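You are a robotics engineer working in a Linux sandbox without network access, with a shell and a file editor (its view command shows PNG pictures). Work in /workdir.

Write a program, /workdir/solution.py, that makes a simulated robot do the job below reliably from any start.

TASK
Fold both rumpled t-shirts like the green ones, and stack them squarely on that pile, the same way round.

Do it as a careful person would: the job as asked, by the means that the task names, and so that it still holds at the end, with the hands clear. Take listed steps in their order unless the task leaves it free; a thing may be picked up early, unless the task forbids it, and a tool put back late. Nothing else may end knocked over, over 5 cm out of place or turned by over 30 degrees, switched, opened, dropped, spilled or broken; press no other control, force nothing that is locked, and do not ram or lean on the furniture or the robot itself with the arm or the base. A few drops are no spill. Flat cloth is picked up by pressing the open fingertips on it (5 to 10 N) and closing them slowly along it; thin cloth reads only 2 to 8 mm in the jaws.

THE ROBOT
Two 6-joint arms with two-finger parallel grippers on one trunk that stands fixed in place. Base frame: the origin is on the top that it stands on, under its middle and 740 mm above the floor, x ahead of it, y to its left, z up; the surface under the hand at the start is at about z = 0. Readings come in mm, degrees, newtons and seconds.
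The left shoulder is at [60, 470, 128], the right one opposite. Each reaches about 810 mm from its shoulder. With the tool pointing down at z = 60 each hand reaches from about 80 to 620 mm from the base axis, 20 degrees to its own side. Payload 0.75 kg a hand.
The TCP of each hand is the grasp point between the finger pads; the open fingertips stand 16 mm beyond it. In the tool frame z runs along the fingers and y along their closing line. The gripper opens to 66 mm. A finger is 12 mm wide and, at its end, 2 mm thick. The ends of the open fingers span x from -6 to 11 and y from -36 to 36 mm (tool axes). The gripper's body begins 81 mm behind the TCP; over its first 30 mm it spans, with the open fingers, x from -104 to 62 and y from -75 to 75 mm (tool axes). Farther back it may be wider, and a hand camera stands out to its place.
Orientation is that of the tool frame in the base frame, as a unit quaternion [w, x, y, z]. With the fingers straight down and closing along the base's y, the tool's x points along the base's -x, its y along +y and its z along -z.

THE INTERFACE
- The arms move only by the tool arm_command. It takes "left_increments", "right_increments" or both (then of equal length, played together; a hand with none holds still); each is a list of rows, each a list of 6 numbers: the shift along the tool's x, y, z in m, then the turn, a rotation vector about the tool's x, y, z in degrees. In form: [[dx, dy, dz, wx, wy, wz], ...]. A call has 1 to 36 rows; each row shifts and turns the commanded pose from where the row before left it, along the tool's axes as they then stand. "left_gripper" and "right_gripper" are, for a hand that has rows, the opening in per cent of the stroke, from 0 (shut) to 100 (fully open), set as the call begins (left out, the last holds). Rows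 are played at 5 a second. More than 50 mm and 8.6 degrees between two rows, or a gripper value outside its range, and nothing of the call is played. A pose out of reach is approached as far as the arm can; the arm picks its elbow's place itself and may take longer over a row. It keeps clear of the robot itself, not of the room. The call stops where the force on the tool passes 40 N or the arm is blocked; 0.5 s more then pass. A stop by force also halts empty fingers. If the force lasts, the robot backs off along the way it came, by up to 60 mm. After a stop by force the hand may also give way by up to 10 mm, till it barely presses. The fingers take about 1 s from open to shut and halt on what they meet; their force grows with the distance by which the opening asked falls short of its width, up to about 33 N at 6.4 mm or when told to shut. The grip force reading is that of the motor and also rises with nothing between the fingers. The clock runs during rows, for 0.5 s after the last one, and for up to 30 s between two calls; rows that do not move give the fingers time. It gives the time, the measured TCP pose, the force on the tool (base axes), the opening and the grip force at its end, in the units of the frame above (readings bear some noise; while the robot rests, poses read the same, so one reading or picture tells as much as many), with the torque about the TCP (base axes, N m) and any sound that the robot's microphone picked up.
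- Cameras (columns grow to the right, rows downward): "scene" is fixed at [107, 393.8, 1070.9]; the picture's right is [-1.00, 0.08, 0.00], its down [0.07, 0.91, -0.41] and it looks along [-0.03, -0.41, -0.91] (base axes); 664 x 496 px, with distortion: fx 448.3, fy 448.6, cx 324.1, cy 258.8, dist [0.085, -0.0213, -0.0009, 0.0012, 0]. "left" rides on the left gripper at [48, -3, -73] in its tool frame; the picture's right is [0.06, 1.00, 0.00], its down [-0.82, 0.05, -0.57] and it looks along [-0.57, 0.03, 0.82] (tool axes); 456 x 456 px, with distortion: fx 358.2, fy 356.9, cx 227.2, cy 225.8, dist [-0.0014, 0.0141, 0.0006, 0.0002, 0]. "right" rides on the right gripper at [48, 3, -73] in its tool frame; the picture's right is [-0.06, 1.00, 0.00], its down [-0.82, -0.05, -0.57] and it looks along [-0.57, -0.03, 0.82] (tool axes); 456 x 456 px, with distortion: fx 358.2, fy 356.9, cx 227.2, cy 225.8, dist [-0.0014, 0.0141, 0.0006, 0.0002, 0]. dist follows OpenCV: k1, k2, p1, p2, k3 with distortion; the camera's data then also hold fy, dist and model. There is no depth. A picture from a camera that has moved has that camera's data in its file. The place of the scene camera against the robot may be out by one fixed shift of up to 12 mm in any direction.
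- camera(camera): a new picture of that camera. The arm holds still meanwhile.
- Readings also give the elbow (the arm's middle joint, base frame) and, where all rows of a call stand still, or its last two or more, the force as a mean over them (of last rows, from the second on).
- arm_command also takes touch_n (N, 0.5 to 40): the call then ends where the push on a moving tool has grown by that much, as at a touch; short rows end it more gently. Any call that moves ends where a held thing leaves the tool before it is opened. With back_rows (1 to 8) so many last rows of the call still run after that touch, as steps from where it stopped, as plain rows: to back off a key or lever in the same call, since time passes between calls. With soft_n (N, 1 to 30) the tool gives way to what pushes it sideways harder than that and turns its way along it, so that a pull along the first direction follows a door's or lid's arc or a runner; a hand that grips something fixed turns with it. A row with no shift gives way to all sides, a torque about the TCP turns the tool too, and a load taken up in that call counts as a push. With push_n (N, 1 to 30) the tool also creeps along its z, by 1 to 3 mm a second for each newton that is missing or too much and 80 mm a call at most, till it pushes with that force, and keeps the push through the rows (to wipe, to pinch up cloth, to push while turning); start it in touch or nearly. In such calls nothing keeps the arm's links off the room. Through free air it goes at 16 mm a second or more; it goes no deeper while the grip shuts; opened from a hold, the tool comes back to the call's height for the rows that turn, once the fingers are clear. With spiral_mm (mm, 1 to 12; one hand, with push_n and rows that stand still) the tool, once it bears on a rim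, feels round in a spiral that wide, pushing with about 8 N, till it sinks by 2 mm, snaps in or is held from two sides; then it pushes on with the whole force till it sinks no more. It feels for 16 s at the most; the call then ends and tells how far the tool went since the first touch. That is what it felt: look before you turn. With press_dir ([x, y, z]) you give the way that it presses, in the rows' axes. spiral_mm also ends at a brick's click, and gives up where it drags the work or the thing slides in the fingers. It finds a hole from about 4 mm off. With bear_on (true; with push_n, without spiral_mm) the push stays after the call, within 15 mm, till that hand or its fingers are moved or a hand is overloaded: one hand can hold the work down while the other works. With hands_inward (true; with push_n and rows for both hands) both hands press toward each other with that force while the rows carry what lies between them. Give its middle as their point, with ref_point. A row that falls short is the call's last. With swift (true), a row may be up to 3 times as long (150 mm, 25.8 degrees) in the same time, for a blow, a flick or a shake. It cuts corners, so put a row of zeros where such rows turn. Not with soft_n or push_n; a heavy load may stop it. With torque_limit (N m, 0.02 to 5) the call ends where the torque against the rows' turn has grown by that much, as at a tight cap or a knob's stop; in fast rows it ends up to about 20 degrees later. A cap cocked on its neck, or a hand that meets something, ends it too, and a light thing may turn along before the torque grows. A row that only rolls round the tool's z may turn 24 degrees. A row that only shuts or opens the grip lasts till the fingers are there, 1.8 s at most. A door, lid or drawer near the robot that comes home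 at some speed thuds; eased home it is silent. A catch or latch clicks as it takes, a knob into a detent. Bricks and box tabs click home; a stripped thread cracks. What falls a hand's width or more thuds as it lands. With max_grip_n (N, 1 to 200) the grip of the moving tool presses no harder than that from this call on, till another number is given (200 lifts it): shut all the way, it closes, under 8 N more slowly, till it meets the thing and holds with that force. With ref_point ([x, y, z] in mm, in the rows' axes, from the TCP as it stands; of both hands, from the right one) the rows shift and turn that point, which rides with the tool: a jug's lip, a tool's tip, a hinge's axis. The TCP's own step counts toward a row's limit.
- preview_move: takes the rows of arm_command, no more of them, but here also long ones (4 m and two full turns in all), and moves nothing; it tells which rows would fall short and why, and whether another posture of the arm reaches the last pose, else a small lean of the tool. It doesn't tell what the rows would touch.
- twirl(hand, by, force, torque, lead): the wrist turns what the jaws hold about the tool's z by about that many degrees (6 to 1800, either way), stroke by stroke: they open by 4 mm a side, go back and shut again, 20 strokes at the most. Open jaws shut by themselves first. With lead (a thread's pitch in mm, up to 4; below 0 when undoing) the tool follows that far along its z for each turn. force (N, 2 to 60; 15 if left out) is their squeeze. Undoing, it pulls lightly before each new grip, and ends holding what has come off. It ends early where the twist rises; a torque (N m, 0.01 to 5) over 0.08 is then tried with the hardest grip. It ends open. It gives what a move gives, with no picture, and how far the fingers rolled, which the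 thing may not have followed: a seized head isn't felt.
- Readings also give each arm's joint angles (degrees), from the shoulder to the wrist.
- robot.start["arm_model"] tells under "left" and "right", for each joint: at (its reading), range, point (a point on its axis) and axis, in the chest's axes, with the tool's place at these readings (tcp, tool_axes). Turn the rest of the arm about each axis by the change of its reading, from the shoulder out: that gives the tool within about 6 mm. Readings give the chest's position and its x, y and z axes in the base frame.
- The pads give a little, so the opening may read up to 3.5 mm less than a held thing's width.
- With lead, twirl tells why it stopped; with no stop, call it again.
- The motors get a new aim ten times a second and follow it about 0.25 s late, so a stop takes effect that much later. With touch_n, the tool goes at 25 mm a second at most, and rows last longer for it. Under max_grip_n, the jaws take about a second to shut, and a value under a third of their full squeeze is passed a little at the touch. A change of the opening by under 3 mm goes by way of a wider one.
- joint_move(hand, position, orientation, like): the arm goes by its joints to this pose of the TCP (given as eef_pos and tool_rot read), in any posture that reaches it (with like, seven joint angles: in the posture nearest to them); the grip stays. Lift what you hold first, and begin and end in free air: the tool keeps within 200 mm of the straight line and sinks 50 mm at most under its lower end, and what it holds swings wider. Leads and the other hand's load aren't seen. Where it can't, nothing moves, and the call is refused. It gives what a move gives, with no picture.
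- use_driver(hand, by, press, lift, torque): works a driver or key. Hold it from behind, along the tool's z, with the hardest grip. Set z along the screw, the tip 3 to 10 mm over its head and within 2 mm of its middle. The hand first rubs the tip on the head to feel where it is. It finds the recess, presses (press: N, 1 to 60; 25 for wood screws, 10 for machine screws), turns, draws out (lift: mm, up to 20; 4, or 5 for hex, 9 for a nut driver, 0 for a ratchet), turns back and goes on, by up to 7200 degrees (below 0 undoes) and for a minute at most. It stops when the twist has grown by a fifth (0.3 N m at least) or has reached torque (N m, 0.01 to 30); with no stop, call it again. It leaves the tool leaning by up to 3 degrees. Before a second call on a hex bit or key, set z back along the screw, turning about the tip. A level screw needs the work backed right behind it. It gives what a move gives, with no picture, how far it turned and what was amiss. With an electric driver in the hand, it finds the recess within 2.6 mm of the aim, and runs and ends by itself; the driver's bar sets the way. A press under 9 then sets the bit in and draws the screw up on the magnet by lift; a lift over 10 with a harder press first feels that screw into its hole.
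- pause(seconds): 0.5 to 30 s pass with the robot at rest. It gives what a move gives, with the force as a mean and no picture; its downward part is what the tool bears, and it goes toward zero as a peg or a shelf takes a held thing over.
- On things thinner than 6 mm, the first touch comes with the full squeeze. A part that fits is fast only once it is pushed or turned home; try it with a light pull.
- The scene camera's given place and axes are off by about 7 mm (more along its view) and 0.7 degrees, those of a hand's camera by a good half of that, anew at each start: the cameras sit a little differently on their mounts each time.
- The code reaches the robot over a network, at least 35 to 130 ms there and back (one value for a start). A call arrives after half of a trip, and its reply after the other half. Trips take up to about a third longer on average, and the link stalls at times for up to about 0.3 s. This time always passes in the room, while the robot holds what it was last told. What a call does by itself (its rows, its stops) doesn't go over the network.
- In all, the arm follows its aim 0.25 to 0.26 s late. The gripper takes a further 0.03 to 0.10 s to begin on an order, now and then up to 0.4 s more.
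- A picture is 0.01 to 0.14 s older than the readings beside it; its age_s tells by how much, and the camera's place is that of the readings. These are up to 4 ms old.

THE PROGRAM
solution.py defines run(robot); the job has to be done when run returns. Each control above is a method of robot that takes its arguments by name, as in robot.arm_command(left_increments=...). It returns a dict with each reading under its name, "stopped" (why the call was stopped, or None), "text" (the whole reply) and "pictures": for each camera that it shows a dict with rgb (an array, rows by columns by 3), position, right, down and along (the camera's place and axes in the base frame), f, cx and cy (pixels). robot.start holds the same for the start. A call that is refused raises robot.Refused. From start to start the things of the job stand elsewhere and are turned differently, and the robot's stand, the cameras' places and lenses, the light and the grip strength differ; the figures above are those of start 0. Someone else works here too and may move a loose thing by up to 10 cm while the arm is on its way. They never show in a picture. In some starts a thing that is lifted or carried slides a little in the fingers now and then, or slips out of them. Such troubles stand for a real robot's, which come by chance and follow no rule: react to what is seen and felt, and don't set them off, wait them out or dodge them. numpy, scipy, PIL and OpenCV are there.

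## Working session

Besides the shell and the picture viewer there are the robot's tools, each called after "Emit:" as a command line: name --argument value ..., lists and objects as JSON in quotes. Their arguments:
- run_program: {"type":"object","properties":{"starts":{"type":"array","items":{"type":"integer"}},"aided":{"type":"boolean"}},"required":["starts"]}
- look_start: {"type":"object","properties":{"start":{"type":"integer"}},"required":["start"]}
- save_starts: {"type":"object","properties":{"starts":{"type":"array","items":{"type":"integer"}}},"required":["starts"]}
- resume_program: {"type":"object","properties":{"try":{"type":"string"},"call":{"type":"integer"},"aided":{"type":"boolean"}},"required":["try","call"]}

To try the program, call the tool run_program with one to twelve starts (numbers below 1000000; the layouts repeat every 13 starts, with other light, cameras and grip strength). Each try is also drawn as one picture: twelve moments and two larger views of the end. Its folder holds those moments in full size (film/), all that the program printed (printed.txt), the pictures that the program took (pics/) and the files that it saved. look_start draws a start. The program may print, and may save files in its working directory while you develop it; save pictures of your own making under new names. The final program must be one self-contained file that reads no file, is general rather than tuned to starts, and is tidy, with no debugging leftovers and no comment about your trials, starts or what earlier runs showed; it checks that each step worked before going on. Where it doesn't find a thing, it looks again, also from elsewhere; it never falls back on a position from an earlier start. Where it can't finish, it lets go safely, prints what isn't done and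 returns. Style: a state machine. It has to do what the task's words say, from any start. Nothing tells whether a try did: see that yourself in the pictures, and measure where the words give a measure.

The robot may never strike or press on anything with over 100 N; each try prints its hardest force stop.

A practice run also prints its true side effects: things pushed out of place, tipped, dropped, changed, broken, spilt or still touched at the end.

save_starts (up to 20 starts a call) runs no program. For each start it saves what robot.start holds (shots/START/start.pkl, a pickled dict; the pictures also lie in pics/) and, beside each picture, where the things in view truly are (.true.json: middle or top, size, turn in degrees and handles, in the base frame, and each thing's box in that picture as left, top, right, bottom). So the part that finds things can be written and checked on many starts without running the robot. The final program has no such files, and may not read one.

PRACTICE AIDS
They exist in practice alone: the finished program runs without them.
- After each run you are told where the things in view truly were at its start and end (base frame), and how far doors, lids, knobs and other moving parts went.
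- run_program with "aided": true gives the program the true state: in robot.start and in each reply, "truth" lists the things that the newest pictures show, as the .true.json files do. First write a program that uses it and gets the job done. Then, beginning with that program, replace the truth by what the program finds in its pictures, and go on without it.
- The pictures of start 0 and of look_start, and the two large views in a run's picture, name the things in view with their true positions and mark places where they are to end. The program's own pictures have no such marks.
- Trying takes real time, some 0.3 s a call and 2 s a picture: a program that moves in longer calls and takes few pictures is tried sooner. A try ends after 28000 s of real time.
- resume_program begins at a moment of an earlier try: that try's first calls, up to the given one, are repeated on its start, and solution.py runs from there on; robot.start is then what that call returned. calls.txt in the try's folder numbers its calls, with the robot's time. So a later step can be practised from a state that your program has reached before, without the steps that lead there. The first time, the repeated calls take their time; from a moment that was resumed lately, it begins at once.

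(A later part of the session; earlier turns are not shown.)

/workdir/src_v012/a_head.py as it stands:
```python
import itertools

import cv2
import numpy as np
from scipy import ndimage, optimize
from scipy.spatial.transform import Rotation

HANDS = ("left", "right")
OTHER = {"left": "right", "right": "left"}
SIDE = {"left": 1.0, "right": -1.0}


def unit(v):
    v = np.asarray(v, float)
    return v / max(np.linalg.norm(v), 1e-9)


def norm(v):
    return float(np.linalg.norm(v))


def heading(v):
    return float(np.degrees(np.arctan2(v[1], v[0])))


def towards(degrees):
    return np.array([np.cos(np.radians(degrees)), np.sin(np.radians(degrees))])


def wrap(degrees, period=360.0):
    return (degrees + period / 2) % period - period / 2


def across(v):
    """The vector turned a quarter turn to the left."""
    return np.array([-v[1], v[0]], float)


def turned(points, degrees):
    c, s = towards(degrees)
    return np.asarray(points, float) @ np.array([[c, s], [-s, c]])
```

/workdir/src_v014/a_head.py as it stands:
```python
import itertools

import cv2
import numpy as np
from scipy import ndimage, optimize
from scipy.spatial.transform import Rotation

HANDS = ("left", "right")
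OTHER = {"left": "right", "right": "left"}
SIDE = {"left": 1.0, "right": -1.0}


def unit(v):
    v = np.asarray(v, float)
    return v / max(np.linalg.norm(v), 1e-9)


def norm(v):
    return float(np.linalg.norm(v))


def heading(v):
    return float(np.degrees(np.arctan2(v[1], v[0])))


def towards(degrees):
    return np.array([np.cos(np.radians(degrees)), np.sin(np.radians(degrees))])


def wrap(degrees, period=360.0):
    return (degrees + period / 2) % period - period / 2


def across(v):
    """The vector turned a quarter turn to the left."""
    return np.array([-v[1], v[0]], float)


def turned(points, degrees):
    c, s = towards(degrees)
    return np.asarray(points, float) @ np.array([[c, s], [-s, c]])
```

```bash
cd /workdir && wc -l src/* && cat tools/mk.sh && cat src/a_head.py src/b_arms.py
```

```text
   43 src/a_head.py
  269 src/b_arms.py
  261 src/c_vision.py
  217 src/d_shape.py
   63 src/dbg.py
   27 src/e1.py
   19 src/e2.py
   18 src/e3.py
   68 src/e4.py
  244 src/e_hands.py
  539 src/f_job.py
   66 src/lib0.py
   16 src/r13.py
   20 src/x1.py
 1870 total
cd /workdir; cat src/a_head.py src/b_arms.py src/c_vision.py src/d_shape.py src/dbg.py src/e_hands.py src/f_job.py > solution.py; echo "$1" >> solution.py; echo 'run=guard(run)' >> solution.py
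import itertools
import re

import cv2
import numpy as np
from scipy import ndimage, optimize
from scipy.spatial.transform import Rotation

HANDS = ("left", "right")
OTHER = {"left": "right", "right": "left"}
SIDE = {"left": 1.0, "right": -1.0}


def unit(v):
    v = np.asarray(v, float)
    return v / max(np.linalg.norm(v), 1e-9)


def norm(v):
    return float(np.linalg.norm(v))


def heading(v):
    return float(np.degrees(np.arctan2(v[1], v[0])))


def towards(degrees):
    return np.array([np.cos(np.radians(degrees)), np.sin(np.radians(degrees))])


def wrap(degrees, period=360.0):
    return (degrees + period / 2) % period - period / 2


def across(v):
    """The vector turned a quarter turn to the left."""
    return np.array([-v[1], v[0]], float)


def turned(points, degrees):
    c, s = towards(degrees)
    return np.asarray(points, float) @ np.array([[c, s], [-s, c]])


# ---------------------------------------------------------------- the arms
# A pose is [x, y, z, yaw, lean, sway] in mm and degrees, and x, y, z is the
# point between the fingertips. Upright, the fingers point down, the hand camera
# looks toward the heading yaw, and the jaws close across that heading. Lean
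# tips the fingers away from the arm's shoulder, sway tips them to its left.

UPPER_ARM, FOREARM, HAND_LENGTH, FULL_REACH = 306.0, 300.0, 216.0, 800.0
FINGERTIPS = np.array([2.0, 0.0, 16.0])
STROKE, MARGIN = 66.0, 16.0
HAND_BALLS = np.array([[0, 0, -15, 22], [0, 0, -55, 35], [0, 55, -112, 26], [0, -55, -112, 26], [-82, 0, -115, 28],
                       [-45, 0, -115, 35], [45, 0, -100, 30], [0, 0, -125, 50], [0, 0, -175, 45]], float)


class Blocked(Exception):
    """A move did not get to its end."""


def pose(xy, z, yaw, lean=0.0, sway=0.0):
    return np.array([xy[0], xy[1], z, yaw, lean, sway], float)


def tipping(lean, sway, bearing):
    x, y = turned([lean, sway], bearing)
    return Rotation.from_rotvec([y, -x, 0.0], degrees=True).as_matrix()


class Arms:
    """Keeps the commanded poses and turns way points into rows."""

    def __init__(self, robot):
        self.robot = robot
        self.reading = robot.start
        chest = np.array(robot.start["chest position"])
        self.shoulder = {h: chest + robot.start["arm_model"][h]["point"][1] for h in HANDS}
        self.aim = {h: self.measured(h) for h in HANDS}
        self.sent = dict(self.aim)
        self.jaws = {h: STROKE for h in HANDS}
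        self.obstacle = None

    def axes(self, hand):
        w, x, y, z = self.reading[hand + "_tool_rot"]
        return Rotation.from_quat([x, y, z, w]).as_matrix()

    def tips(self, hand):
        return self.reading[hand + "_eef_pos"] + self.axes(hand) @ FINGERTIPS

    def opening(self, hand):
        return self.reading[hand + "_opening"]

    def push(self, hand):
        return self.reading[hand + "_contact_force"][2]

    def bearing(self, hand, xy):
        return heading(np.asarray(xy[:2]) - self.shoulder[hand][:2])

    def radius(self, hand, xy):
        return norm(np.asarray(xy[:2]) - self.shoulder[hand][:2])

    def tool_axes(self, hand, p):
        spin = Rotation.from_euler("z", p[3], degrees=True).as_matrix()
        return tipping(p[4], p[5], self.bearing(hand, p)) @ spin @ np.diag([-1.0, 1.0, -1.0])

    def measured(self, hand):
        tips, axes = self.tips(hand), self.axes(hand)
        bearing = self.bearing(hand, tips)
        lean, sway = turned(unit(axes[:2, 2]), -bearing) * np.degrees(np.arccos(np.clip(-axes[2, 2], -1, 1)))
        yaw = heading(-(tipping(lean, sway, bearing).T @ axes)[:, 0])
        by_joints = bearing + SIDE[hand] * self.reading[hand + "_joint angles"][6]
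        return pose(tips, tips[2], by_joints + wrap(yaw - by_joints), lean, sway)

    def lag(self, hand):
        """How far the soft joints have left the hand short of its commanded pose."""
        most = np.array([22.0, 22.0, 42.0, 5.0, 5.0, 5.0])
        return np.clip(self.sent[hand] - self.measured(hand), -most, most)

    def resync(self, hand):
        """Stops and presses shift the robot's commanded pose; at rest in free air it lies just above the reading."""
        self.sent[hand] = self.measured(hand) + [0, 0, 5, 0, 0, 0]

    def links(self, hand, p, leans):
        """For the pose with each of these leans: the fingers' direction, and the wrist and elbow from the shoulder."""
        tilt = np.radians(turned(np.c_[leans, np.full(len(leans), p[5])], self.bearing(hand, p)))
        angle = np.linalg.norm(tilt, axis=1)
        fingers = np.c_[tilt * np.sinc(angle / np.pi)[:, None], -np.cos(angle)]
        wrist = p[:3] - HAND_LENGTH * fingers - self.shoulder[hand]
        span = np.linalg.norm(wrist, axis=1)
        radius = np.linalg.norm(wrist[:, :2], axis=1)
        bend = np.arccos(np.clip((UPPER_ARM ** 2 + span ** 2 - FOREARM ** 2) / (2 * UPPER_ARM * span), -1, 1))
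        pitch = np.arctan2(radius, wrist[:, 2]) - bend
        return fingers, wrist, UPPER_ARM * np.c_[wrist[:, :2] * (np.sin(pitch) / radius)[:, None], np.cos(pitch)]

    def strain(self, hand, p, leans):
        """How far (mm or degrees) the pose, with each of these leans, is beyond what the arm does with ease."""
        fingers, wrist, elbow = self.links(hand, p, leans)
        out = wrist[:, :2] / np.linalg.norm(wrist[:, :2], axis=1)[:, None]
        wrist_bend = np.degrees(np.arccos(np.clip(((wrist - elbow) * fingers).sum(1) / FOREARM, -1, 1)))
        # The back of the upper arm stays over the table, since walls may stand beyond it.
        behind = np.maximum(25 - 0.96 * (elbow[:, :2] * out).sum(1) + 0.19 * elbow[:, 2], 0)
        beside = behind * np.abs(out[:, 1]) + 55 * np.abs(out[:, 0])
        ahead = wrist[:, :2] @ towards(self.bearing(hand, p))
        span = np.linalg.norm(wrist, axis=1)
        # A straight wrist cannot steer the hand, so the fingers always point lower than the forearm.
        droop = np.degrees(np.arcsin(np.clip((wrist - elbow)[:, 2] / FOREARM, -1, 1)) - np.arcsin(fingers[:, 2]))
        return np.max([span - 580, 150 - ahead, wrist_bend - 118, 5 * (13 - droop), behind - 200, beside - 105, 0 * span], axis=0)

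    def forearm_roll(self, hand, p):
        fingers, wrist, elbow = (v[0] for v in self.links(hand, p, [p[4]]))
        left = np.r_[across(unit(wrist[:2])), 0.0]
        return abs(heading([fingers @ np.cross(left, unit(wrist - elbow)), fingers @ left]))

    def balls(self, hand, p):
        """The arm in this pose as a row of balls: x, y, z and radius."""
        _, wrist, elbow = (v[0] for v in self.links(hand, p, [p[4]]))
        arm = self.shoulder[hand] + np.vstack([np.linspace(wrist, elbow, 7), np.linspace(elbow, np.zeros(3), 7)])
        return np.vstack([np.c_[p[:3] + HAND_BALLS[:, :3] @ self.tool_axes(hand, p).T, HAND_BALLS[:, 3]],
                          np.c_[arm, np.full(len(arm), 42.0)]])

    def clearance(self, poses):
        """The least gap between the arms in these poses, and between them and the trunk."""
        balls = [self.balls(hand, p) for hand, p in poses.items()]
        gaps = [np.min(np.linalg.norm(b[:, :2], axis=1) - b[:, 3] - np.where(b[:, 2] < 50, 52, 22)) for b in balls]
        if len(balls) == 2:
            a, b = balls
            gaps.append(np.min(np.linalg.norm(a[:, None, :3] - b[:, :3], axis=2) - a[:, None, 3] - b[:, 3]) - 12)
        return min(gaps)

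    def crowding(self, hand, p):
        """How deep the hand in this pose would be in the obstacle."""
        balls = self.balls(hand, p)
        return max(0.0, np.max(balls[:, 3] - self.obstacle.distance(balls[:, :3]))) if self.obstacle else 0.0

    def nearest_hand(self, xy):
        return min(HANDS, key=lambda h: self.radius(h, xy))

    def tipped(self, hand, xy, z, yaw, tilt):
        """The pose in which the fingers are tipped toward the direction of tilt, by as many degrees as it is long."""
        return pose(xy, z, yaw, *turned(tilt, -self.bearing(hand, xy)))

    def tilt(self, hand):
        return turned(self.aim[hand][4:], self.bearing(hand, self.aim[hand]))

    def postures(self, hand, xy, level, closing, care, slant, twists=(-100, 100)):
        """Poses at this place, best first, each with what speaks against it.

        The jaws should close along the heading closing; care tells how much that matters.
        The line from one fingertip to the other rises toward that heading by slant degrees.
        """
        bearing = self.bearing(hand, xy)
        found = []
        for twist in [0.0, *(wrap(closing + 90 - bearing) + np.arange(-360, 361, 15))]:
            awry = wrap(bearing + twist + 90 - closing, 180.0)
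            for pitch in range(-40, 61, 10) if twists[0] <= twist <= twists[1] else ():
                tilt = pitch * towards(bearing + twist) + slant * towards(closing + awry)
                p = self.tipped(hand, xy, level + 22.0, bearing + twist, tilt)
                if self.strain(hand, p, [p[4]])[0] == 0 and (abs(p[5]) < 1 or self.forearm_roll(hand, p) < 50):
                    crowding = self.crowding(hand, p - [0, 0, 15, 0, 0, 0])
                    found.append((care * awry ** 2 + pitch ** 2 + 0.05 * twist ** 2 + 8 * crowding ** 2, p))
        return sorted((f for f in found if self.clearance({hand: f[1]}) > MARGIN), key=lambda f: f[0])

    def best_postures(self, options):
        """Of each hand's postures, those that go best together, with their cost; None if none do."""
        for choice in sorted(itertools.product(*options.values()), key=lambda c: sum(f[0] for f in c))[:3000]:
            poses = {hand: f[1] for hand, f in zip(options, choice)}
            if self.clearance({**self.sent, **poses}) > MARGIN:
                return poses, sum(f[0] for f in choice)
        return None, np.inf

    def within_reach(self, hand, p):
        """The pose, with its lean changed as little as it takes for the arm to get there."""
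        out = p[:3] - self.shoulder[hand]
        p = p - np.r_[unit(out[:2]) * max(0.0, norm(out) - FULL_REACH), 0, 0, 0, 0]
        leans = p[4] + np.arange(-120.0, 120.5, 0.5)
        leans = leans[(leans > -50) & (leans < 115)]
        best = np.argmin(self.strain(hand, p, leans) * 100 + np.abs(leans - p[4]))
        return np.r_[p[:4], leans[best], p[5]]

    def between(self, hand, a, b, share, swing):
        p = a + (b - a) * share
        if swing:
            radius = self.radius(hand, a) * (1 - share) + self.radius(hand, b) * share
            bearing = self.bearing(hand, a) * (1 - share) + self.bearing(hand, b) * share
            p[:2] = self.shoulder[hand][:2] + radius * towards(bearing)
        return self.within_reach(hand, p)

    def plan(self, ways, speed, swing):
        """Poses, one a row, that take the hands through their way points in step."""
        rows = {h: [] for h in ways}
        start = dict(self.aim)
        shares = np.linspace(0, 1, 13)
        for ends in zip(*ways.values()):
            ends = dict(zip(ways, ends))
            cost = np.full(len(shares) - 1, 1e-6)
            for h in ways:
                steps = np.diff([self.between(h, start[h], ends[h], s, swing) for s in shares], axis=0)
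                cost = np.max([cost, np.linalg.norm(steps[:, :3], axis=1) / (speed / 5),
                               np.linalg.norm(steps[:, 3:], axis=1) / max(7.5, speed / 32)], axis=0)
            total = np.r_[0, np.cumsum(cost)]
            count = max(1, int(np.ceil(total[-1] - 0.02)))
            for share in np.interp(np.linspace(0, total[-1], count + 1)[1:], total, shares):
                for h in ways:
                    rows[h].append(self.between(h, start[h], ends[h], share, swing))
            start.update(ends)
        return rows

    def increments(self, rows, most_shift, most_turn):
        """Rows for arm_command; a step that is too long for one row is split."""
        out = {h: [] for h in rows}
        last = dict(self.sent)
        for poses in zip(*rows.values()):
            steps = {}
            for h, p in zip(rows, poses):
                old, new = self.tool_axes(h, last[h]), self.tool_axes(h, p)
                steps[h] = (old, p[:3] - last[h][:3] - (new - old) @ FINGERTIPS,
                            Rotation.from_matrix(old.T @ new).as_rotvec(degrees=True))
                last[h] = p
            parts = 1 + int(max(max(norm(s) / most_shift, norm(t) / most_turn) for _, s, t in steps.values()))
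            for h, (axes, shift, turn) in steps.items():
                for _ in range(parts):
                    out[h].append(np.r_[axes.T @ shift / 1000 / parts, turn / parts].tolist())
                    axes = axes @ Rotation.from_rotvec(turn / parts, degrees=True).as_matrix()
        return out

    def move(self, ways, speed=230.0, swing=False, jaws=None, wait=0, **options):
        """Takes each hand through its way point or list of them; jaws gives openings in mm.

        Tells whether a touch that was asked for ended the move, and raises Blocked if anything else did.
        """
        ways = {h: np.atleast_2d(w).astype(float) for h, w in ways.items()}
        poses = self.plan(ways, speed, swing)
        scale = 3 if options.get("swift") else 1
        rows = self.increments(poses, 49.8 * scale, 8.55 * scale)
        before = dict(self.sent)
        for h in ways:
            rows[h] += [[0.0] * 6] * wait
            self.aim[h], self.sent[h] = ways[h][-1], poses[h][-1]
            if jaws and h in jaws:
                self.jaws[h] = jaws[h]
                options[h + "_gripper"] = float(np.clip(100 * jaws[h] / STROKE, 0, 100))
        for first in range(0, len(next(iter(rows.values()))), 36):
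            part = {h + "_increments": r[first:first + 36] for h, r in rows.items()}
            self.reading = self.robot.arm_command(**part, **options)
            why = self.reading["stopped"]
            if why and "as was asked" in why:
                for h in ways:
                    self.aim[h] = self.sent[h] = self.nearest_on_way(h, [before[h]] + poses[h])
                return True
            shortfalls = re.findall(r"(\w+) hand out of reach.*?short by ([\d.]+) mm and ([\d.]+) deg", self.reading["text"])
            if why or any(max(float(mm), float(degrees)) > 20 for _, mm, degrees in shortfalls):
                for h in ways:
                    self.aim[h] = self.sent[h] = self.measured(h)
                raise Blocked(why or "a pose was out of reach")
            for hand, _, _ in shortfalls:
                self.resync(hand)
        return False

    def nearest_on_way(self, hand, way):
        dense = np.concatenate([np.linspace(a, b, 30) for a, b in zip(way, way[1:])])
        return dense[np.argmin(np.linalg.norm(dense[:, :3] - self.tips(hand), axis=1))]

    def stay(self, hands, **options):
        return self.move({h: self.aim[h] for h in hands}, **options)

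    def shifted(self, hand, xy=(0.0, 0.0), z=0.0, tilt=(0.0, 0.0)):
        return self.aim[hand] + np.r_[xy[:2], z, 0.0, turned(tilt, -self.bearing(hand, self.aim[hand]))]

    def at_height(self, hand, z):
        return self.shifted(hand, z=z - self.aim[hand][2])
```

```bash
cd /workdir && cat src/c_vision.py
```

```text
# ---------------------------------------------------------------- the cameras
# Pictures are laid onto a map of the table: rows run along x, columns along y.

CELL = 2.0
MAP_CORNER = np.array([-260.0, -720.0])
MAP_XY = MAP_CORNER + CELL * np.moveaxis(np.mgrid[:440, :670], 0, -1)
PRINT_HUE, PILE_HUE = -49.0, -128.0
GREEN = 0.3 * towards(PILE_HUE)


def cell_of(xy):
    return np.clip(np.round((np.asarray(xy) - MAP_CORNER) / CELL).astype(int), 0, np.array(MAP_XY.shape[:2]) - 1)


def read_map(values, xy):
    cells = cell_of(xy)
    return values[cells[..., 0], cells[..., 1]]


def disc(radius):
    size = 2 * int(round(radius / CELL)) + 1
    return cv2.getStructuringElement(cv2.MORPH_ELLIPSE, (size, size))


def morph(mask, operation, radius):
    return cv2.morphologyEx(mask.astype(np.uint8), operation, disc(radius)) > 0


def area(mask):
    return float(mask.sum()) * CELL ** 2


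def blobs(mask, least_area):
    """The connected parts of a map, largest first."""
    _, labels, stats, _ = cv2.connectedComponentsWithStats(mask.astype(np.uint8))
    order = 1 + np.argsort(-stats[1:, cv2.CC_STAT_AREA])
    return [labels == k for k in order if stats[k, cv2.CC_STAT_AREA] * CELL ** 2 >= least_area]


def outline(mask):
    contours, _ = cv2.findContours(mask.astype(np.uint8), cv2.RETR_EXTERNAL, cv2.CHAIN_APPROX_NONE)
    return MAP_CORNER + CELL * max(contours, key=cv2.contourArea)[:, 0, ::-1]


def deepest(mask):
    """The place that lies farthest inside a map's cloth."""
    return MAP_XY.reshape(-1, 2)[np.argmax(ndimage.distance_transform_edt(mask))]


class View:
    """A picture, with its colours told against the grey of the table."""

    def __init__(self, picture, shift=0.0):
        self.picture = picture
        self.position = np.array(picture["position"], float) + shift
        self.axes = np.array([picture["right"], picture["down"], picture["along"]], float)
        self.focal = np.array([picture["f"], picture.get("fy", picture["f"])])
        self.centre = np.array([picture["cx"], picture["cy"]])
        self.rgb = cv2.GaussianBlur(np.asarray(picture["rgb"], np.float32), (0, 0), 0.7)
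        logs = np.log(self.rgb + 4)
        self.chroma = logs[..., [0, 2]] - logs[..., [1]]
        self.light = self.rgb.max(axis=2)
        plain = (np.linalg.norm(self.chroma, axis=2) < 0.22) & (self.light > 60)
        if plain.sum() > 500:
            plain &= self.light >= np.percentile(self.light[plain], 60)
            self.chroma -= np.median(self.chroma[plain], axis=0)
            self.light /= np.median(self.light[plain])
        else:
            self.light /= np.percentile(self.light, 95)

    def pixels(self, points):
        x, y, z = np.moveaxis((points - self.position) @ self.axes.T, -1, 0)
        x, y = x / np.maximum(z, 1e-3), y / np.maximum(z, 1e-3)
        k1, k2, p1, p2, k3 = self.picture.get("dist", np.zeros(5))
        x, y = np.clip(x, -1.3, 1.3), np.clip(y, -1.1, 1.1)
        r2 = x * x + y * y
        gain = 1 + r2 * (k1 + r2 * (k2 + r2 * k3))
        bent = np.stack([x * gain + 2 * p1 * x * y + p2 * (r2 + 2 * x * x),
                         y * gain + 2 * p2 * x * y + p1 * (r2 + 2 * y * y)], axis=-1)
        return bent * self.focal + self.centre

    def mapped(self, image, z):
        uv = self.pixels(np.dstack([MAP_XY, np.full(MAP_XY.shape[:2], z)])).astype(np.float32)
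        return cv2.remap(np.asarray(image, np.float32), uv[..., 0], uv[..., 1], cv2.INTER_LINEAR)

    def coloured(self, hue, least, spread=22.0):
        along, aside = self.chroma @ towards(hue), np.abs(self.chroma @ towards(hue + 90))
        return (along > least) & (aside < along * np.tan(np.radians(spread))) & (self.light > 0.17)

    def print_centre(self, colour, z):
        """The middle of the round print on cloth of this colour, from as much of its rim as shows; or None."""
        printed = ndimage.binary_fill_holes(self.sight(colour, z).printed)
        if area(printed) < 2500:
            return None
        rim = outline(printed)
        rim = rim[read_map(morph(self.mapped(self.cloth(colour), z) > 0.5, cv2.MORPH_DILATE, 6), rim)]
        start = np.r_[MAP_XY[printed].mean(axis=0), np.sqrt(area(printed) / np.pi)]
        return optimize.least_squares(lambda v: np.r_[np.linalg.norm(rim - v[:2], axis=1) - v[2], 0.1 * (v - start)],
                                      start, loss="soft_l1").x[:2]

    def cloth(self, colour):
        return self.coloured(heading(colour), 0.45 * norm(colour))

    def sight(self, colour, z):
        """Maps, at the height z, of the cloth of this colour, of its print, and of what is surely not that cloth."""
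        orange = self.coloured(PRINT_HUE, 0.5, 15.0)
        cloth = self.cloth(colour)
        free = ~cloth & (self.light > 0.4)
        cloth, orange, free = np.moveaxis(self.mapped(np.dstack([cloth, orange, free]), z) > 0.5, -1, 0)
        parts = blobs(morph(cloth, cv2.MORPH_OPEN, 2), 300)
        parts = [part for part in parts if morph(part, cv2.MORPH_ERODE, 6).any()]
        cloth = np.any(parts, axis=0) if parts else np.zeros_like(cloth)
        near = morph(cloth, cv2.MORPH_DILATE, 6)
        printed = np.zeros_like(cloth)
        for spot in blobs(orange, 40):
            if (spot & near).any():
                printed |= spot
        cloth |= morph(cloth | printed, cv2.MORPH_CLOSE, 14) & morph(printed, cv2.MORPH_DILATE, 30)
        return Sight(ndimage.binary_fill_holes(cloth), printed, free)


class Sight:
    """Where a shirt shows on the map of the table."""

    def __init__(self, cloth, printed, free):
        self.cloth, self.printed, self.free = cloth, printed, free & ~cloth
        self.signed = self.cloth.astype(np.float32) - self.free

    def main_part(self):
        cloth = (blobs(self.cloth, 0) or [self.cloth])[0]
        return Sight(cloth, self.printed & cloth, self.free)

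    def hidden_share(self, ignored=False):
        """How much of the outline may be the edge of something in the way."""
        if area(self.cloth) < 3000:
            return 1.0
        unknown = morph(~(self.cloth | self.free | ignored), cv2.MORPH_OPEN, 8)
        return float(np.mean(read_map(morph(unknown, cv2.MORPH_DILATE, 6), outline(self.cloth))))

    def has_moved_since(self, before):
        near = morph(before.cloth, cv2.MORPH_DILATE, 60)
        return area(morph(self.cloth & before.free & near, cv2.MORPH_OPEN, 6)) > 1200

    def patched(self, where, other, shift):
        """This sight, with one part of it taken from another that lies off by the shift."""
        def patch(name):
            return np.where(where, ndimage.shift(getattr(other, name), -shift / CELL, order=0), getattr(self, name))
        return Sight(patch("cloth"), patch("printed"), patch("free"))


def mount_error(arms, hand, picture):
    """Where the hand's camera truly sits against its given place (tool axes), from the open fingertips that it sees."""
    view, axes = View(picture), arms.axes(hand)
    half = arms.opening(hand) / 2 + 0.2
    corners = arms.tips(hand) + np.array([[6.0, -half, 0.0], [6.0, half, 0.0]]) @ axes.T
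    seen = []
    for (u, v), inward in zip(view.pixels(corners).astype(int) - 45, (1, -1)):
        window = view.light[v:v + 91, u:u + 91]
        dark, bright = np.percentile(window, [5, 70])
        rows, columns = np.nonzero(blobs(window < dark + 0.3 * (bright - dark), 0)[0])
        best = np.argmax(0.6 * inward * columns - rows)
        seen.append([u + columns[best], v + rows[best]])

    def misfit(error):
        return np.r_[(view.pixels(corners - axes @ error) - seen).ravel() / 2.0, error / 3.0]

    return optimize.least_squares(misfit, np.zeros(3)).x


def match(near, far, spot, guess, leeway, radius=40.0):
    """The shift that takes the sight from afar onto the one from near by, round a spot of the near one.

    Also gives the share of that neighbourhood in which the two then agree.
    """
    size, slack = int(2 * radius / CELL), 30
    row, column = (np.asarray(spot) - MAP_CORNER) / CELL
    centre = (np.asarray(spot) - guess - MAP_CORNER) / CELL
    wide = cv2.getRectSubPix(far.signed, (2 * (size + slack) + 1,) * 2, (float(centre[1]), float(centre[0])))
    steps = CELL * np.moveaxis(np.mgrid[-slack:slack + 1, -slack:slack + 1], 0, -1)
    weight = np.exp(-0.5 * ((CELL * np.mgrid[-size:size + 1, -size:size + 1]) ** 2).sum(0) / radius ** 2)
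    results = []
    for turn in (-6.0, -3.0, 0.0, 3.0, 6.0):
        warp = cv2.getRotationMatrix2D((float(column), float(row)), turn, 1.0)
        warp[:, 2] += [size - column, size - row]
        patch = (cv2.warpAffine(near.signed, warp, weight.shape) * weight).astype(np.float32)
        agree = cv2.matchTemplate(wide, patch, cv2.TM_CCORR) / max(np.abs(patch).sum(), 1.0)
        score = agree - 0.01 * (steps ** 2).sum(-1) / leeway ** 2 - 0.0002 * turn ** 2
        best = np.unravel_index(np.argmax(score), score.shape)
        results.append((score[best], guess - steps[best], (1 + agree[best]) / 2))
    return max(results, key=lambda r: r[0])[1:]


class Eyes:
    """Takes pictures, and learns how far each arm's readings lie from the scene camera's map."""

    def __init__(self, robot, arms):
        self.robot, self.arms = robot, arms
        self.mount = {h: mount_error(arms, h, robot.start["pictures"][h]) for h in HANDS}
        self.offsets = []
        scene = View(robot.start["pictures"]["scene"])
        self.scene_camera = scene.position
        self.off_scene = morph(scene.mapped(np.ones_like(scene.light), 0.0) < 0.5, cv2.MORPH_DILATE, 10)

    def view(self, camera):
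        picture = self.robot.camera(camera=camera)["pictures"][camera]
        return View(picture, self.arms.axes(camera) @ self.mount[camera] if camera in HANDS else 0.0)

    def offset(self, hand, xy):
        """What to add to a place on the map to get this arm there, and how unsure that is."""
        def likeness(a, b):
            near = np.exp(-0.5 * norm(a[1] - b[1]) ** 2 / 500.0 ** 2)
            return near * (15.0 ** 2 + (a[0] == b[0]) * 10.0 ** 2)

        query = (hand, np.asarray(xy[:2], float))
        if not self.offsets:
            return np.zeros(2), np.sqrt(likeness(query, query))
        among = np.array([[likeness(a, b) for b in self.offsets] for a in self.offsets])
        toward = np.array([likeness(query, a) for a in self.offsets])
        weights = np.linalg.solve(among + np.diag([a[3] ** 2 for a in self.offsets]), toward)
        return weights @ [a[2] for a in self.offsets], np.sqrt(likeness(query, query) - weights @ toward)

    def for_arm(self, hand, xy):
        return np.asarray(xy[:2], float) + self.offset(hand, xy)[0]

    def for_map(self, hand, xy):
        return np.asarray(xy[:2], float) - self.offset(hand, xy)[0]

    def learn(self, hand, xy, offset, doubt):
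        self.offsets.append((hand, np.array(xy[:2], float), np.array(offset, float), doubt))


def find_colours(view):
    """The colours of the rumpled shirts: large, strongly coloured patches that are not the green pile."""
    strong = (np.linalg.norm(view.chroma, axis=2) > 0.3) & (view.light > 0.4)
    strong &= ~view.coloured(PILE_HUE, 0.1) & ~view.coloured(PRINT_HUE, 0.1, 19.0)
    chroma = view.mapped(view.chroma, 20.0)
    patches = blobs(morph(view.mapped(strong, 20.0) > 0.5, cv2.MORPH_OPEN, 8), 3000)
    colours = []
    for patch in patches:
        colour = np.median(chroma[patch], axis=0)
        if all(abs(wrap(heading(colour) - heading(c))) > 25 for c in colours):
            colours.append(colour)
    return colours


def corners_of(sight, size=30.0):
    """Tips of the outline that point into free table: (place, inward direction, share of cloth round it)."""
    if not sight.cloth.any():
        return []
    kernel = disc(size).astype(np.float32) / disc(size).sum()
    line = outline(sight.cloth)
    share = 1 - read_map(cv2.filter2D(sight.free.astype(np.float32), -1, kernel), line)
    share = ndimage.gaussian_filter1d(share, 1.5, mode="wrap")
    points = MAP_XY[sight.cloth]
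    found = []
    for k in np.nonzero((share == ndimage.minimum_filter1d(share, 21, mode="wrap")) & (share < 0.45))[0]:
        round_it = points[np.linalg.norm(points - line[k], axis=1) < 1.3 * size]
        found.append((line[k], unit(round_it.mean(axis=0) - line[k]), float(share[k])))
    return found
```

```bash
cd /workdir && cat src/d_shape.py
```

```text
# ---------------------------------------------------------------- the shape of a t-shirt
# The pattern has x from the hem to the neck and y to the side, in mm.

HEM, ARMPIT, CUFF_LOW, CUFF_TOP = (0, 144), (232, 144), (226, 188), (306, 230)
SHOULDER, NECK, NAPE, CHEST = (349, 126), (385, 50), (373, 0), (268, 0)
PRINT_RADIUS = 40.0
HALF_PATTERN = np.array([HEM, ARMPIT, CUFF_LOW, CUFF_TOP, SHOULDER, NECK], float)
PATTERN = np.vstack([HALF_PATTERN, NAPE, HALF_PATTERN[::-1] * [1, -1]])
COARSE = 3


def both_sides(point):
    return np.array([point, point], float) * [[1, 1], [1, -1]]


def evenly(polygon, step):
    closed = np.vstack([polygon, polygon[:1]])
    along = np.r_[0, np.cumsum(np.linalg.norm(np.diff(closed, axis=0), axis=1))]
    at = np.linspace(0, along[-1], int(along[-1] / step), endpoint=False)
    return np.c_[np.interp(at, along, closed[:, 0]), np.interp(at, along, closed[:, 1])]


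def filled(polygons, shape=MAP_XY.shape[:2], corner=MAP_CORNER, cell=CELL):
    mask = np.zeros(shape, np.uint8)
    for polygon in polygons:
        cv2.fillPoly(mask, [np.round((polygon - corner)[:, ::-1] / cell * 16).astype(np.int32)], 1, shift=4)
    return mask > 0


class Lie:
    """How a shirt lies: the pattern, doubled over along one line.

    The values are the line's middle and heading on the table, the same in the pattern,
    and the share of its extent that the cloth keeps on either side of the line and along it.
    """

    RIM = evenly(PATTERN, 12.0)

    def __init__(self, values, score=0.0):
        self.values, self.score = np.array(values, float), score

    def from_line(self, points):
        return turned(np.asarray(points) - self.values[3:5], -self.values[5])

    def on_table(self, local):
        depth = np.abs(local[..., 1]) * np.where(local[..., 1] > 0, *self.values[6:8])
        kept = 1 - (1 - self.values[8]) * np.exp(-depth / 200)
        return self.values[:2] + turned(np.stack([local[..., 0] * kept, depth], axis=-1), self.values[2])

    def place(self, points):
        return self.on_table(self.from_line(points))

    def parts(self):
        local = self.from_line(self.RIM)
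        return [self.on_table(local[side]) for side in (local[:, 1] > 0, local[:, 1] <= 0) if side.sum() > 2]


def climb(score, values, steps):
    """Raises the score by changing one value at a time."""
    best = score(values)
    for scale in (1.0, 0.5, 0.25):
        for _ in range(6):
            before = best
            for step in np.vstack([np.diag(steps), -np.diag(steps)]) * scale:
                trial = score(values + step)
                if trial > best:
                    values, best = values + step, trial
            if best < before + 0.001:
                break
    return values, best


def find_lies(sight):
    """The ways of lying that explain the outline and the print best, the best first."""
    line = outline(sight.cloth)
    low, high = cell_of(line.min(axis=0) - 160), cell_of(line.max(axis=0) + 160)
    window = (slice(low[0], high[0], COARSE), slice(low[1], high[1], COARSE))
    cloth = sight.cloth[window]
    # Tips of cloth and notches between them tell the most.
    share = ndimage.gaussian_filter(cloth.astype(float), 25 / (COARSE * CELL))
    gain = np.where(cloth, 1 + 12 * (1 - share) ** 3, -(0.8 + 12 * share ** 3) * np.where(sight.free[window], 1, 0.3))
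    gain /= gain[cloth].sum()
    printed = MAP_XY[sight.printed][::8]
    usual = np.array([0.93, 0.93, 0.88])

    def score(values):
        lie = Lie(values)
        total = gain[filled(lie.parts(), cloth.shape, MAP_XY[low[0], low[1]], COARSE * CELL)].sum()
        if len(printed):
            beyond = np.linalg.norm(printed - lie.place(CHEST), axis=1) - PRINT_RADIUS
            total -= min(0.2, np.mean(np.maximum(beyond, 0) ** 2) / 110.0 ** 2)
        return total - 0.5 * np.sum((values[6:] - usual) ** 2) - 2 * np.sum(np.maximum(values[6:] - 1, 0))

    hull = cv2.approxPolyDP(cv2.convexHull(line.astype(np.float32)), 20, True)[:, 0]
    guesses = []
    for a, b in sorted(zip(hull, np.roll(hull, -1, axis=0)), key=lambda edge: -norm(edge[1] - edge[0]))[:2]:
        for angle in range(0, 181, 10):
            local = turned(Lie.RIM, -angle)
            options = []
            for level in np.arange(local[:, 1].min() + 3, local[:, 1].max() + 10, 20.0):
                cut = local[np.abs(local[:, 1] - level) < 16, 0]
                middle = turned([(cut.min() + cut.max()) / 2, level], angle)
                options.append(np.r_[(a + b) / 2, heading(b - a), middle, angle, usual])
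            guesses.append(max(options, key=score))
    steps = [14, 14, 4, 14, 14, 5, 0.07, 0.07, 0.05]
    lies = [Lie(*climb(score, values, steps)) for values in sorted(guesses, key=score, reverse=True)[:24]]
    return sorted(lies, key=lambda lie: -lie.score)


class Frame:
    """Axes on the table."""

    def __init__(self, origin, angle):
        self.origin, self.angle = np.asarray(origin, float), wrap(angle)
        self.ahead, self.aside = towards(angle), towards(angle + 90)

    def place(self, points):
        return self.origin + turned(points, self.angle)

    def local(self, points):
        return turned(np.asarray(points) - self.origin, -self.angle)


def fit_open(sight):
    """The frame in which the pattern lies best on the cloth, and the share by which the two overlap."""
    cloth = sight.cloth
    beyond = CELL * (ndimage.distance_transform_edt(~cloth) - ndimage.distance_transform_edt(cloth))
    weights = np.where(np.abs(Lie.RIM[:, 1]) > HEM[1] + 5, 0.3, 1.0)

    def misfit(values):
        cells = (Frame(values[:2], values[2]).place(Lie.RIM * values[3:]) - MAP_CORNER) / CELL
        return np.r_[weights * ndimage.map_coordinates(beyond, cells.T, order=1, mode="nearest"), 100 * (values[3:] - 1)]

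    fits = []
    for angle in range(0, 360, 45):
        start = np.r_[MAP_XY[cloth].mean(axis=0) - 0.52 * NECK[0] * towards(angle), angle, 1, 1]
        values = optimize.least_squares(misfit, start, loss="soft_l1", f_scale=8, x_scale=[1, 1, 0.3, 0.005, 0.005],
                                        bounds=([-np.inf] * 3 + [0.85, 0.85], [np.inf] * 3 + [1.1, 1.1])).x
        frame = Frame(values[:2], values[2])
        pattern = filled([frame.place(PATTERN)])
        fits.append((frame, area(pattern & cloth) / area(pattern | cloth)))
    return max(fits, key=lambda fit: fit[1])


def side_frame(sight, frame, side):
    """The frame of an open shirt, made exact by the seam on one side and the hem next to it."""
    line = frame.local(outline(sight.cloth))
    seam = line[(np.abs(line[:, 0] - 115) < 85) & (side * line[:, 1] > 60)]
    frame = Frame(frame.origin, frame.angle + np.degrees(np.polyfit(*seam.T, 1)[0]))
    line = frame.local(outline(sight.cloth))
    seam = np.median(line[(np.abs(line[:, 0] - 115) < 85) & (side * line[:, 1] > 60), 1])
    hem = np.median(line[(line[:, 0] < 80) & (np.abs(line[:, 1] - seam + side * 45) < 30), 0])
    return Frame(frame.place((hem, seam - side * HEM[1])), frame.angle)


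class Block:
    """The rectangle that a folded shirt fills, with its length along about the given heading."""

    def __init__(self, mask, angle):
        line = outline(mask)

        def beyond(values):
            return np.max(np.abs(Frame(values[:2], values[2]).local(line)) - values[3:] / 2, axis=1)

        angle += wrap(cv2.minAreaRect(line.astype(np.float32))[2] - angle, 90.0)
        start = np.r_[MAP_XY[mask].mean(axis=0), angle, np.ptp(turned(line, -angle), axis=0) - 10]
        values = optimize.least_squares(beyond, start, loss="soft_l1", f_scale=3).x
        self.frame = Frame(values[:2], values[2])
        self.size = values[3:] + CELL
        self.sticks_out = float(beyond(values).max())
        self.full = area(mask & filled([self.corners()])) / np.prod(self.size)

    def corners(self):
        return self.frame.place(np.array([[1, 1], [-1, 1], [-1, -1], [1, -1]]) * self.size / 2)


def reach(points, axis, at, sign=1):
    """How far the points go along one axis, toward this sign, where they cross the given value on the other."""
    off = np.abs(points[:, 1 - axis] - at)
    return sign * float(np.max(sign * points[off < off.min() + 4, axis]))


class Pile:
    """The folded green shirts and what has been laid on them, in the readings of the hand next to them.

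    Block is their outline in that hand's view from above, and offset is what that view is out by.
    """

    SHIRT_HEIGHT = 27.0

    def __init__(self, hand, block, offset, top):
        self.hand, self.block, self.offset, self.top = hand, block, offset, top
        self.top_colour, self.top_block = GREEN, block

    def frame(self):
        return Frame(self.block.frame.origin + self.offset, self.block.frame.angle)

    def corners(self):
        return self.block.corners() + self.offset

    def distance(self, points):
        beyond = np.c_[np.abs(self.frame().local(points[:, :2])) - self.block.size / 2, points[:, 2] - self.top - 10]
        return np.linalg.norm(np.maximum(beyond, 0), axis=1)

    def follow(self, top_block):
        """Takes the whole pile to have moved as its top shirt has."""
        old, new, frame = self.top_block.frame, top_block.frame, self.block.frame
        turn = wrap(new.angle - old.angle)
        if (norm(new.origin - old.origin) > 10 or abs(turn) > 4) and norm(top_block.size - self.top_block.size) < 15:
            self.top_block = top_block
            self.block.frame = Frame(new.place(old.local(frame.origin)), frame.angle + turn)

    def add(self, colour, block):
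        self.top_colour, self.top_block = colour, block
        self.top += self.SHIRT_HEIGHT
```

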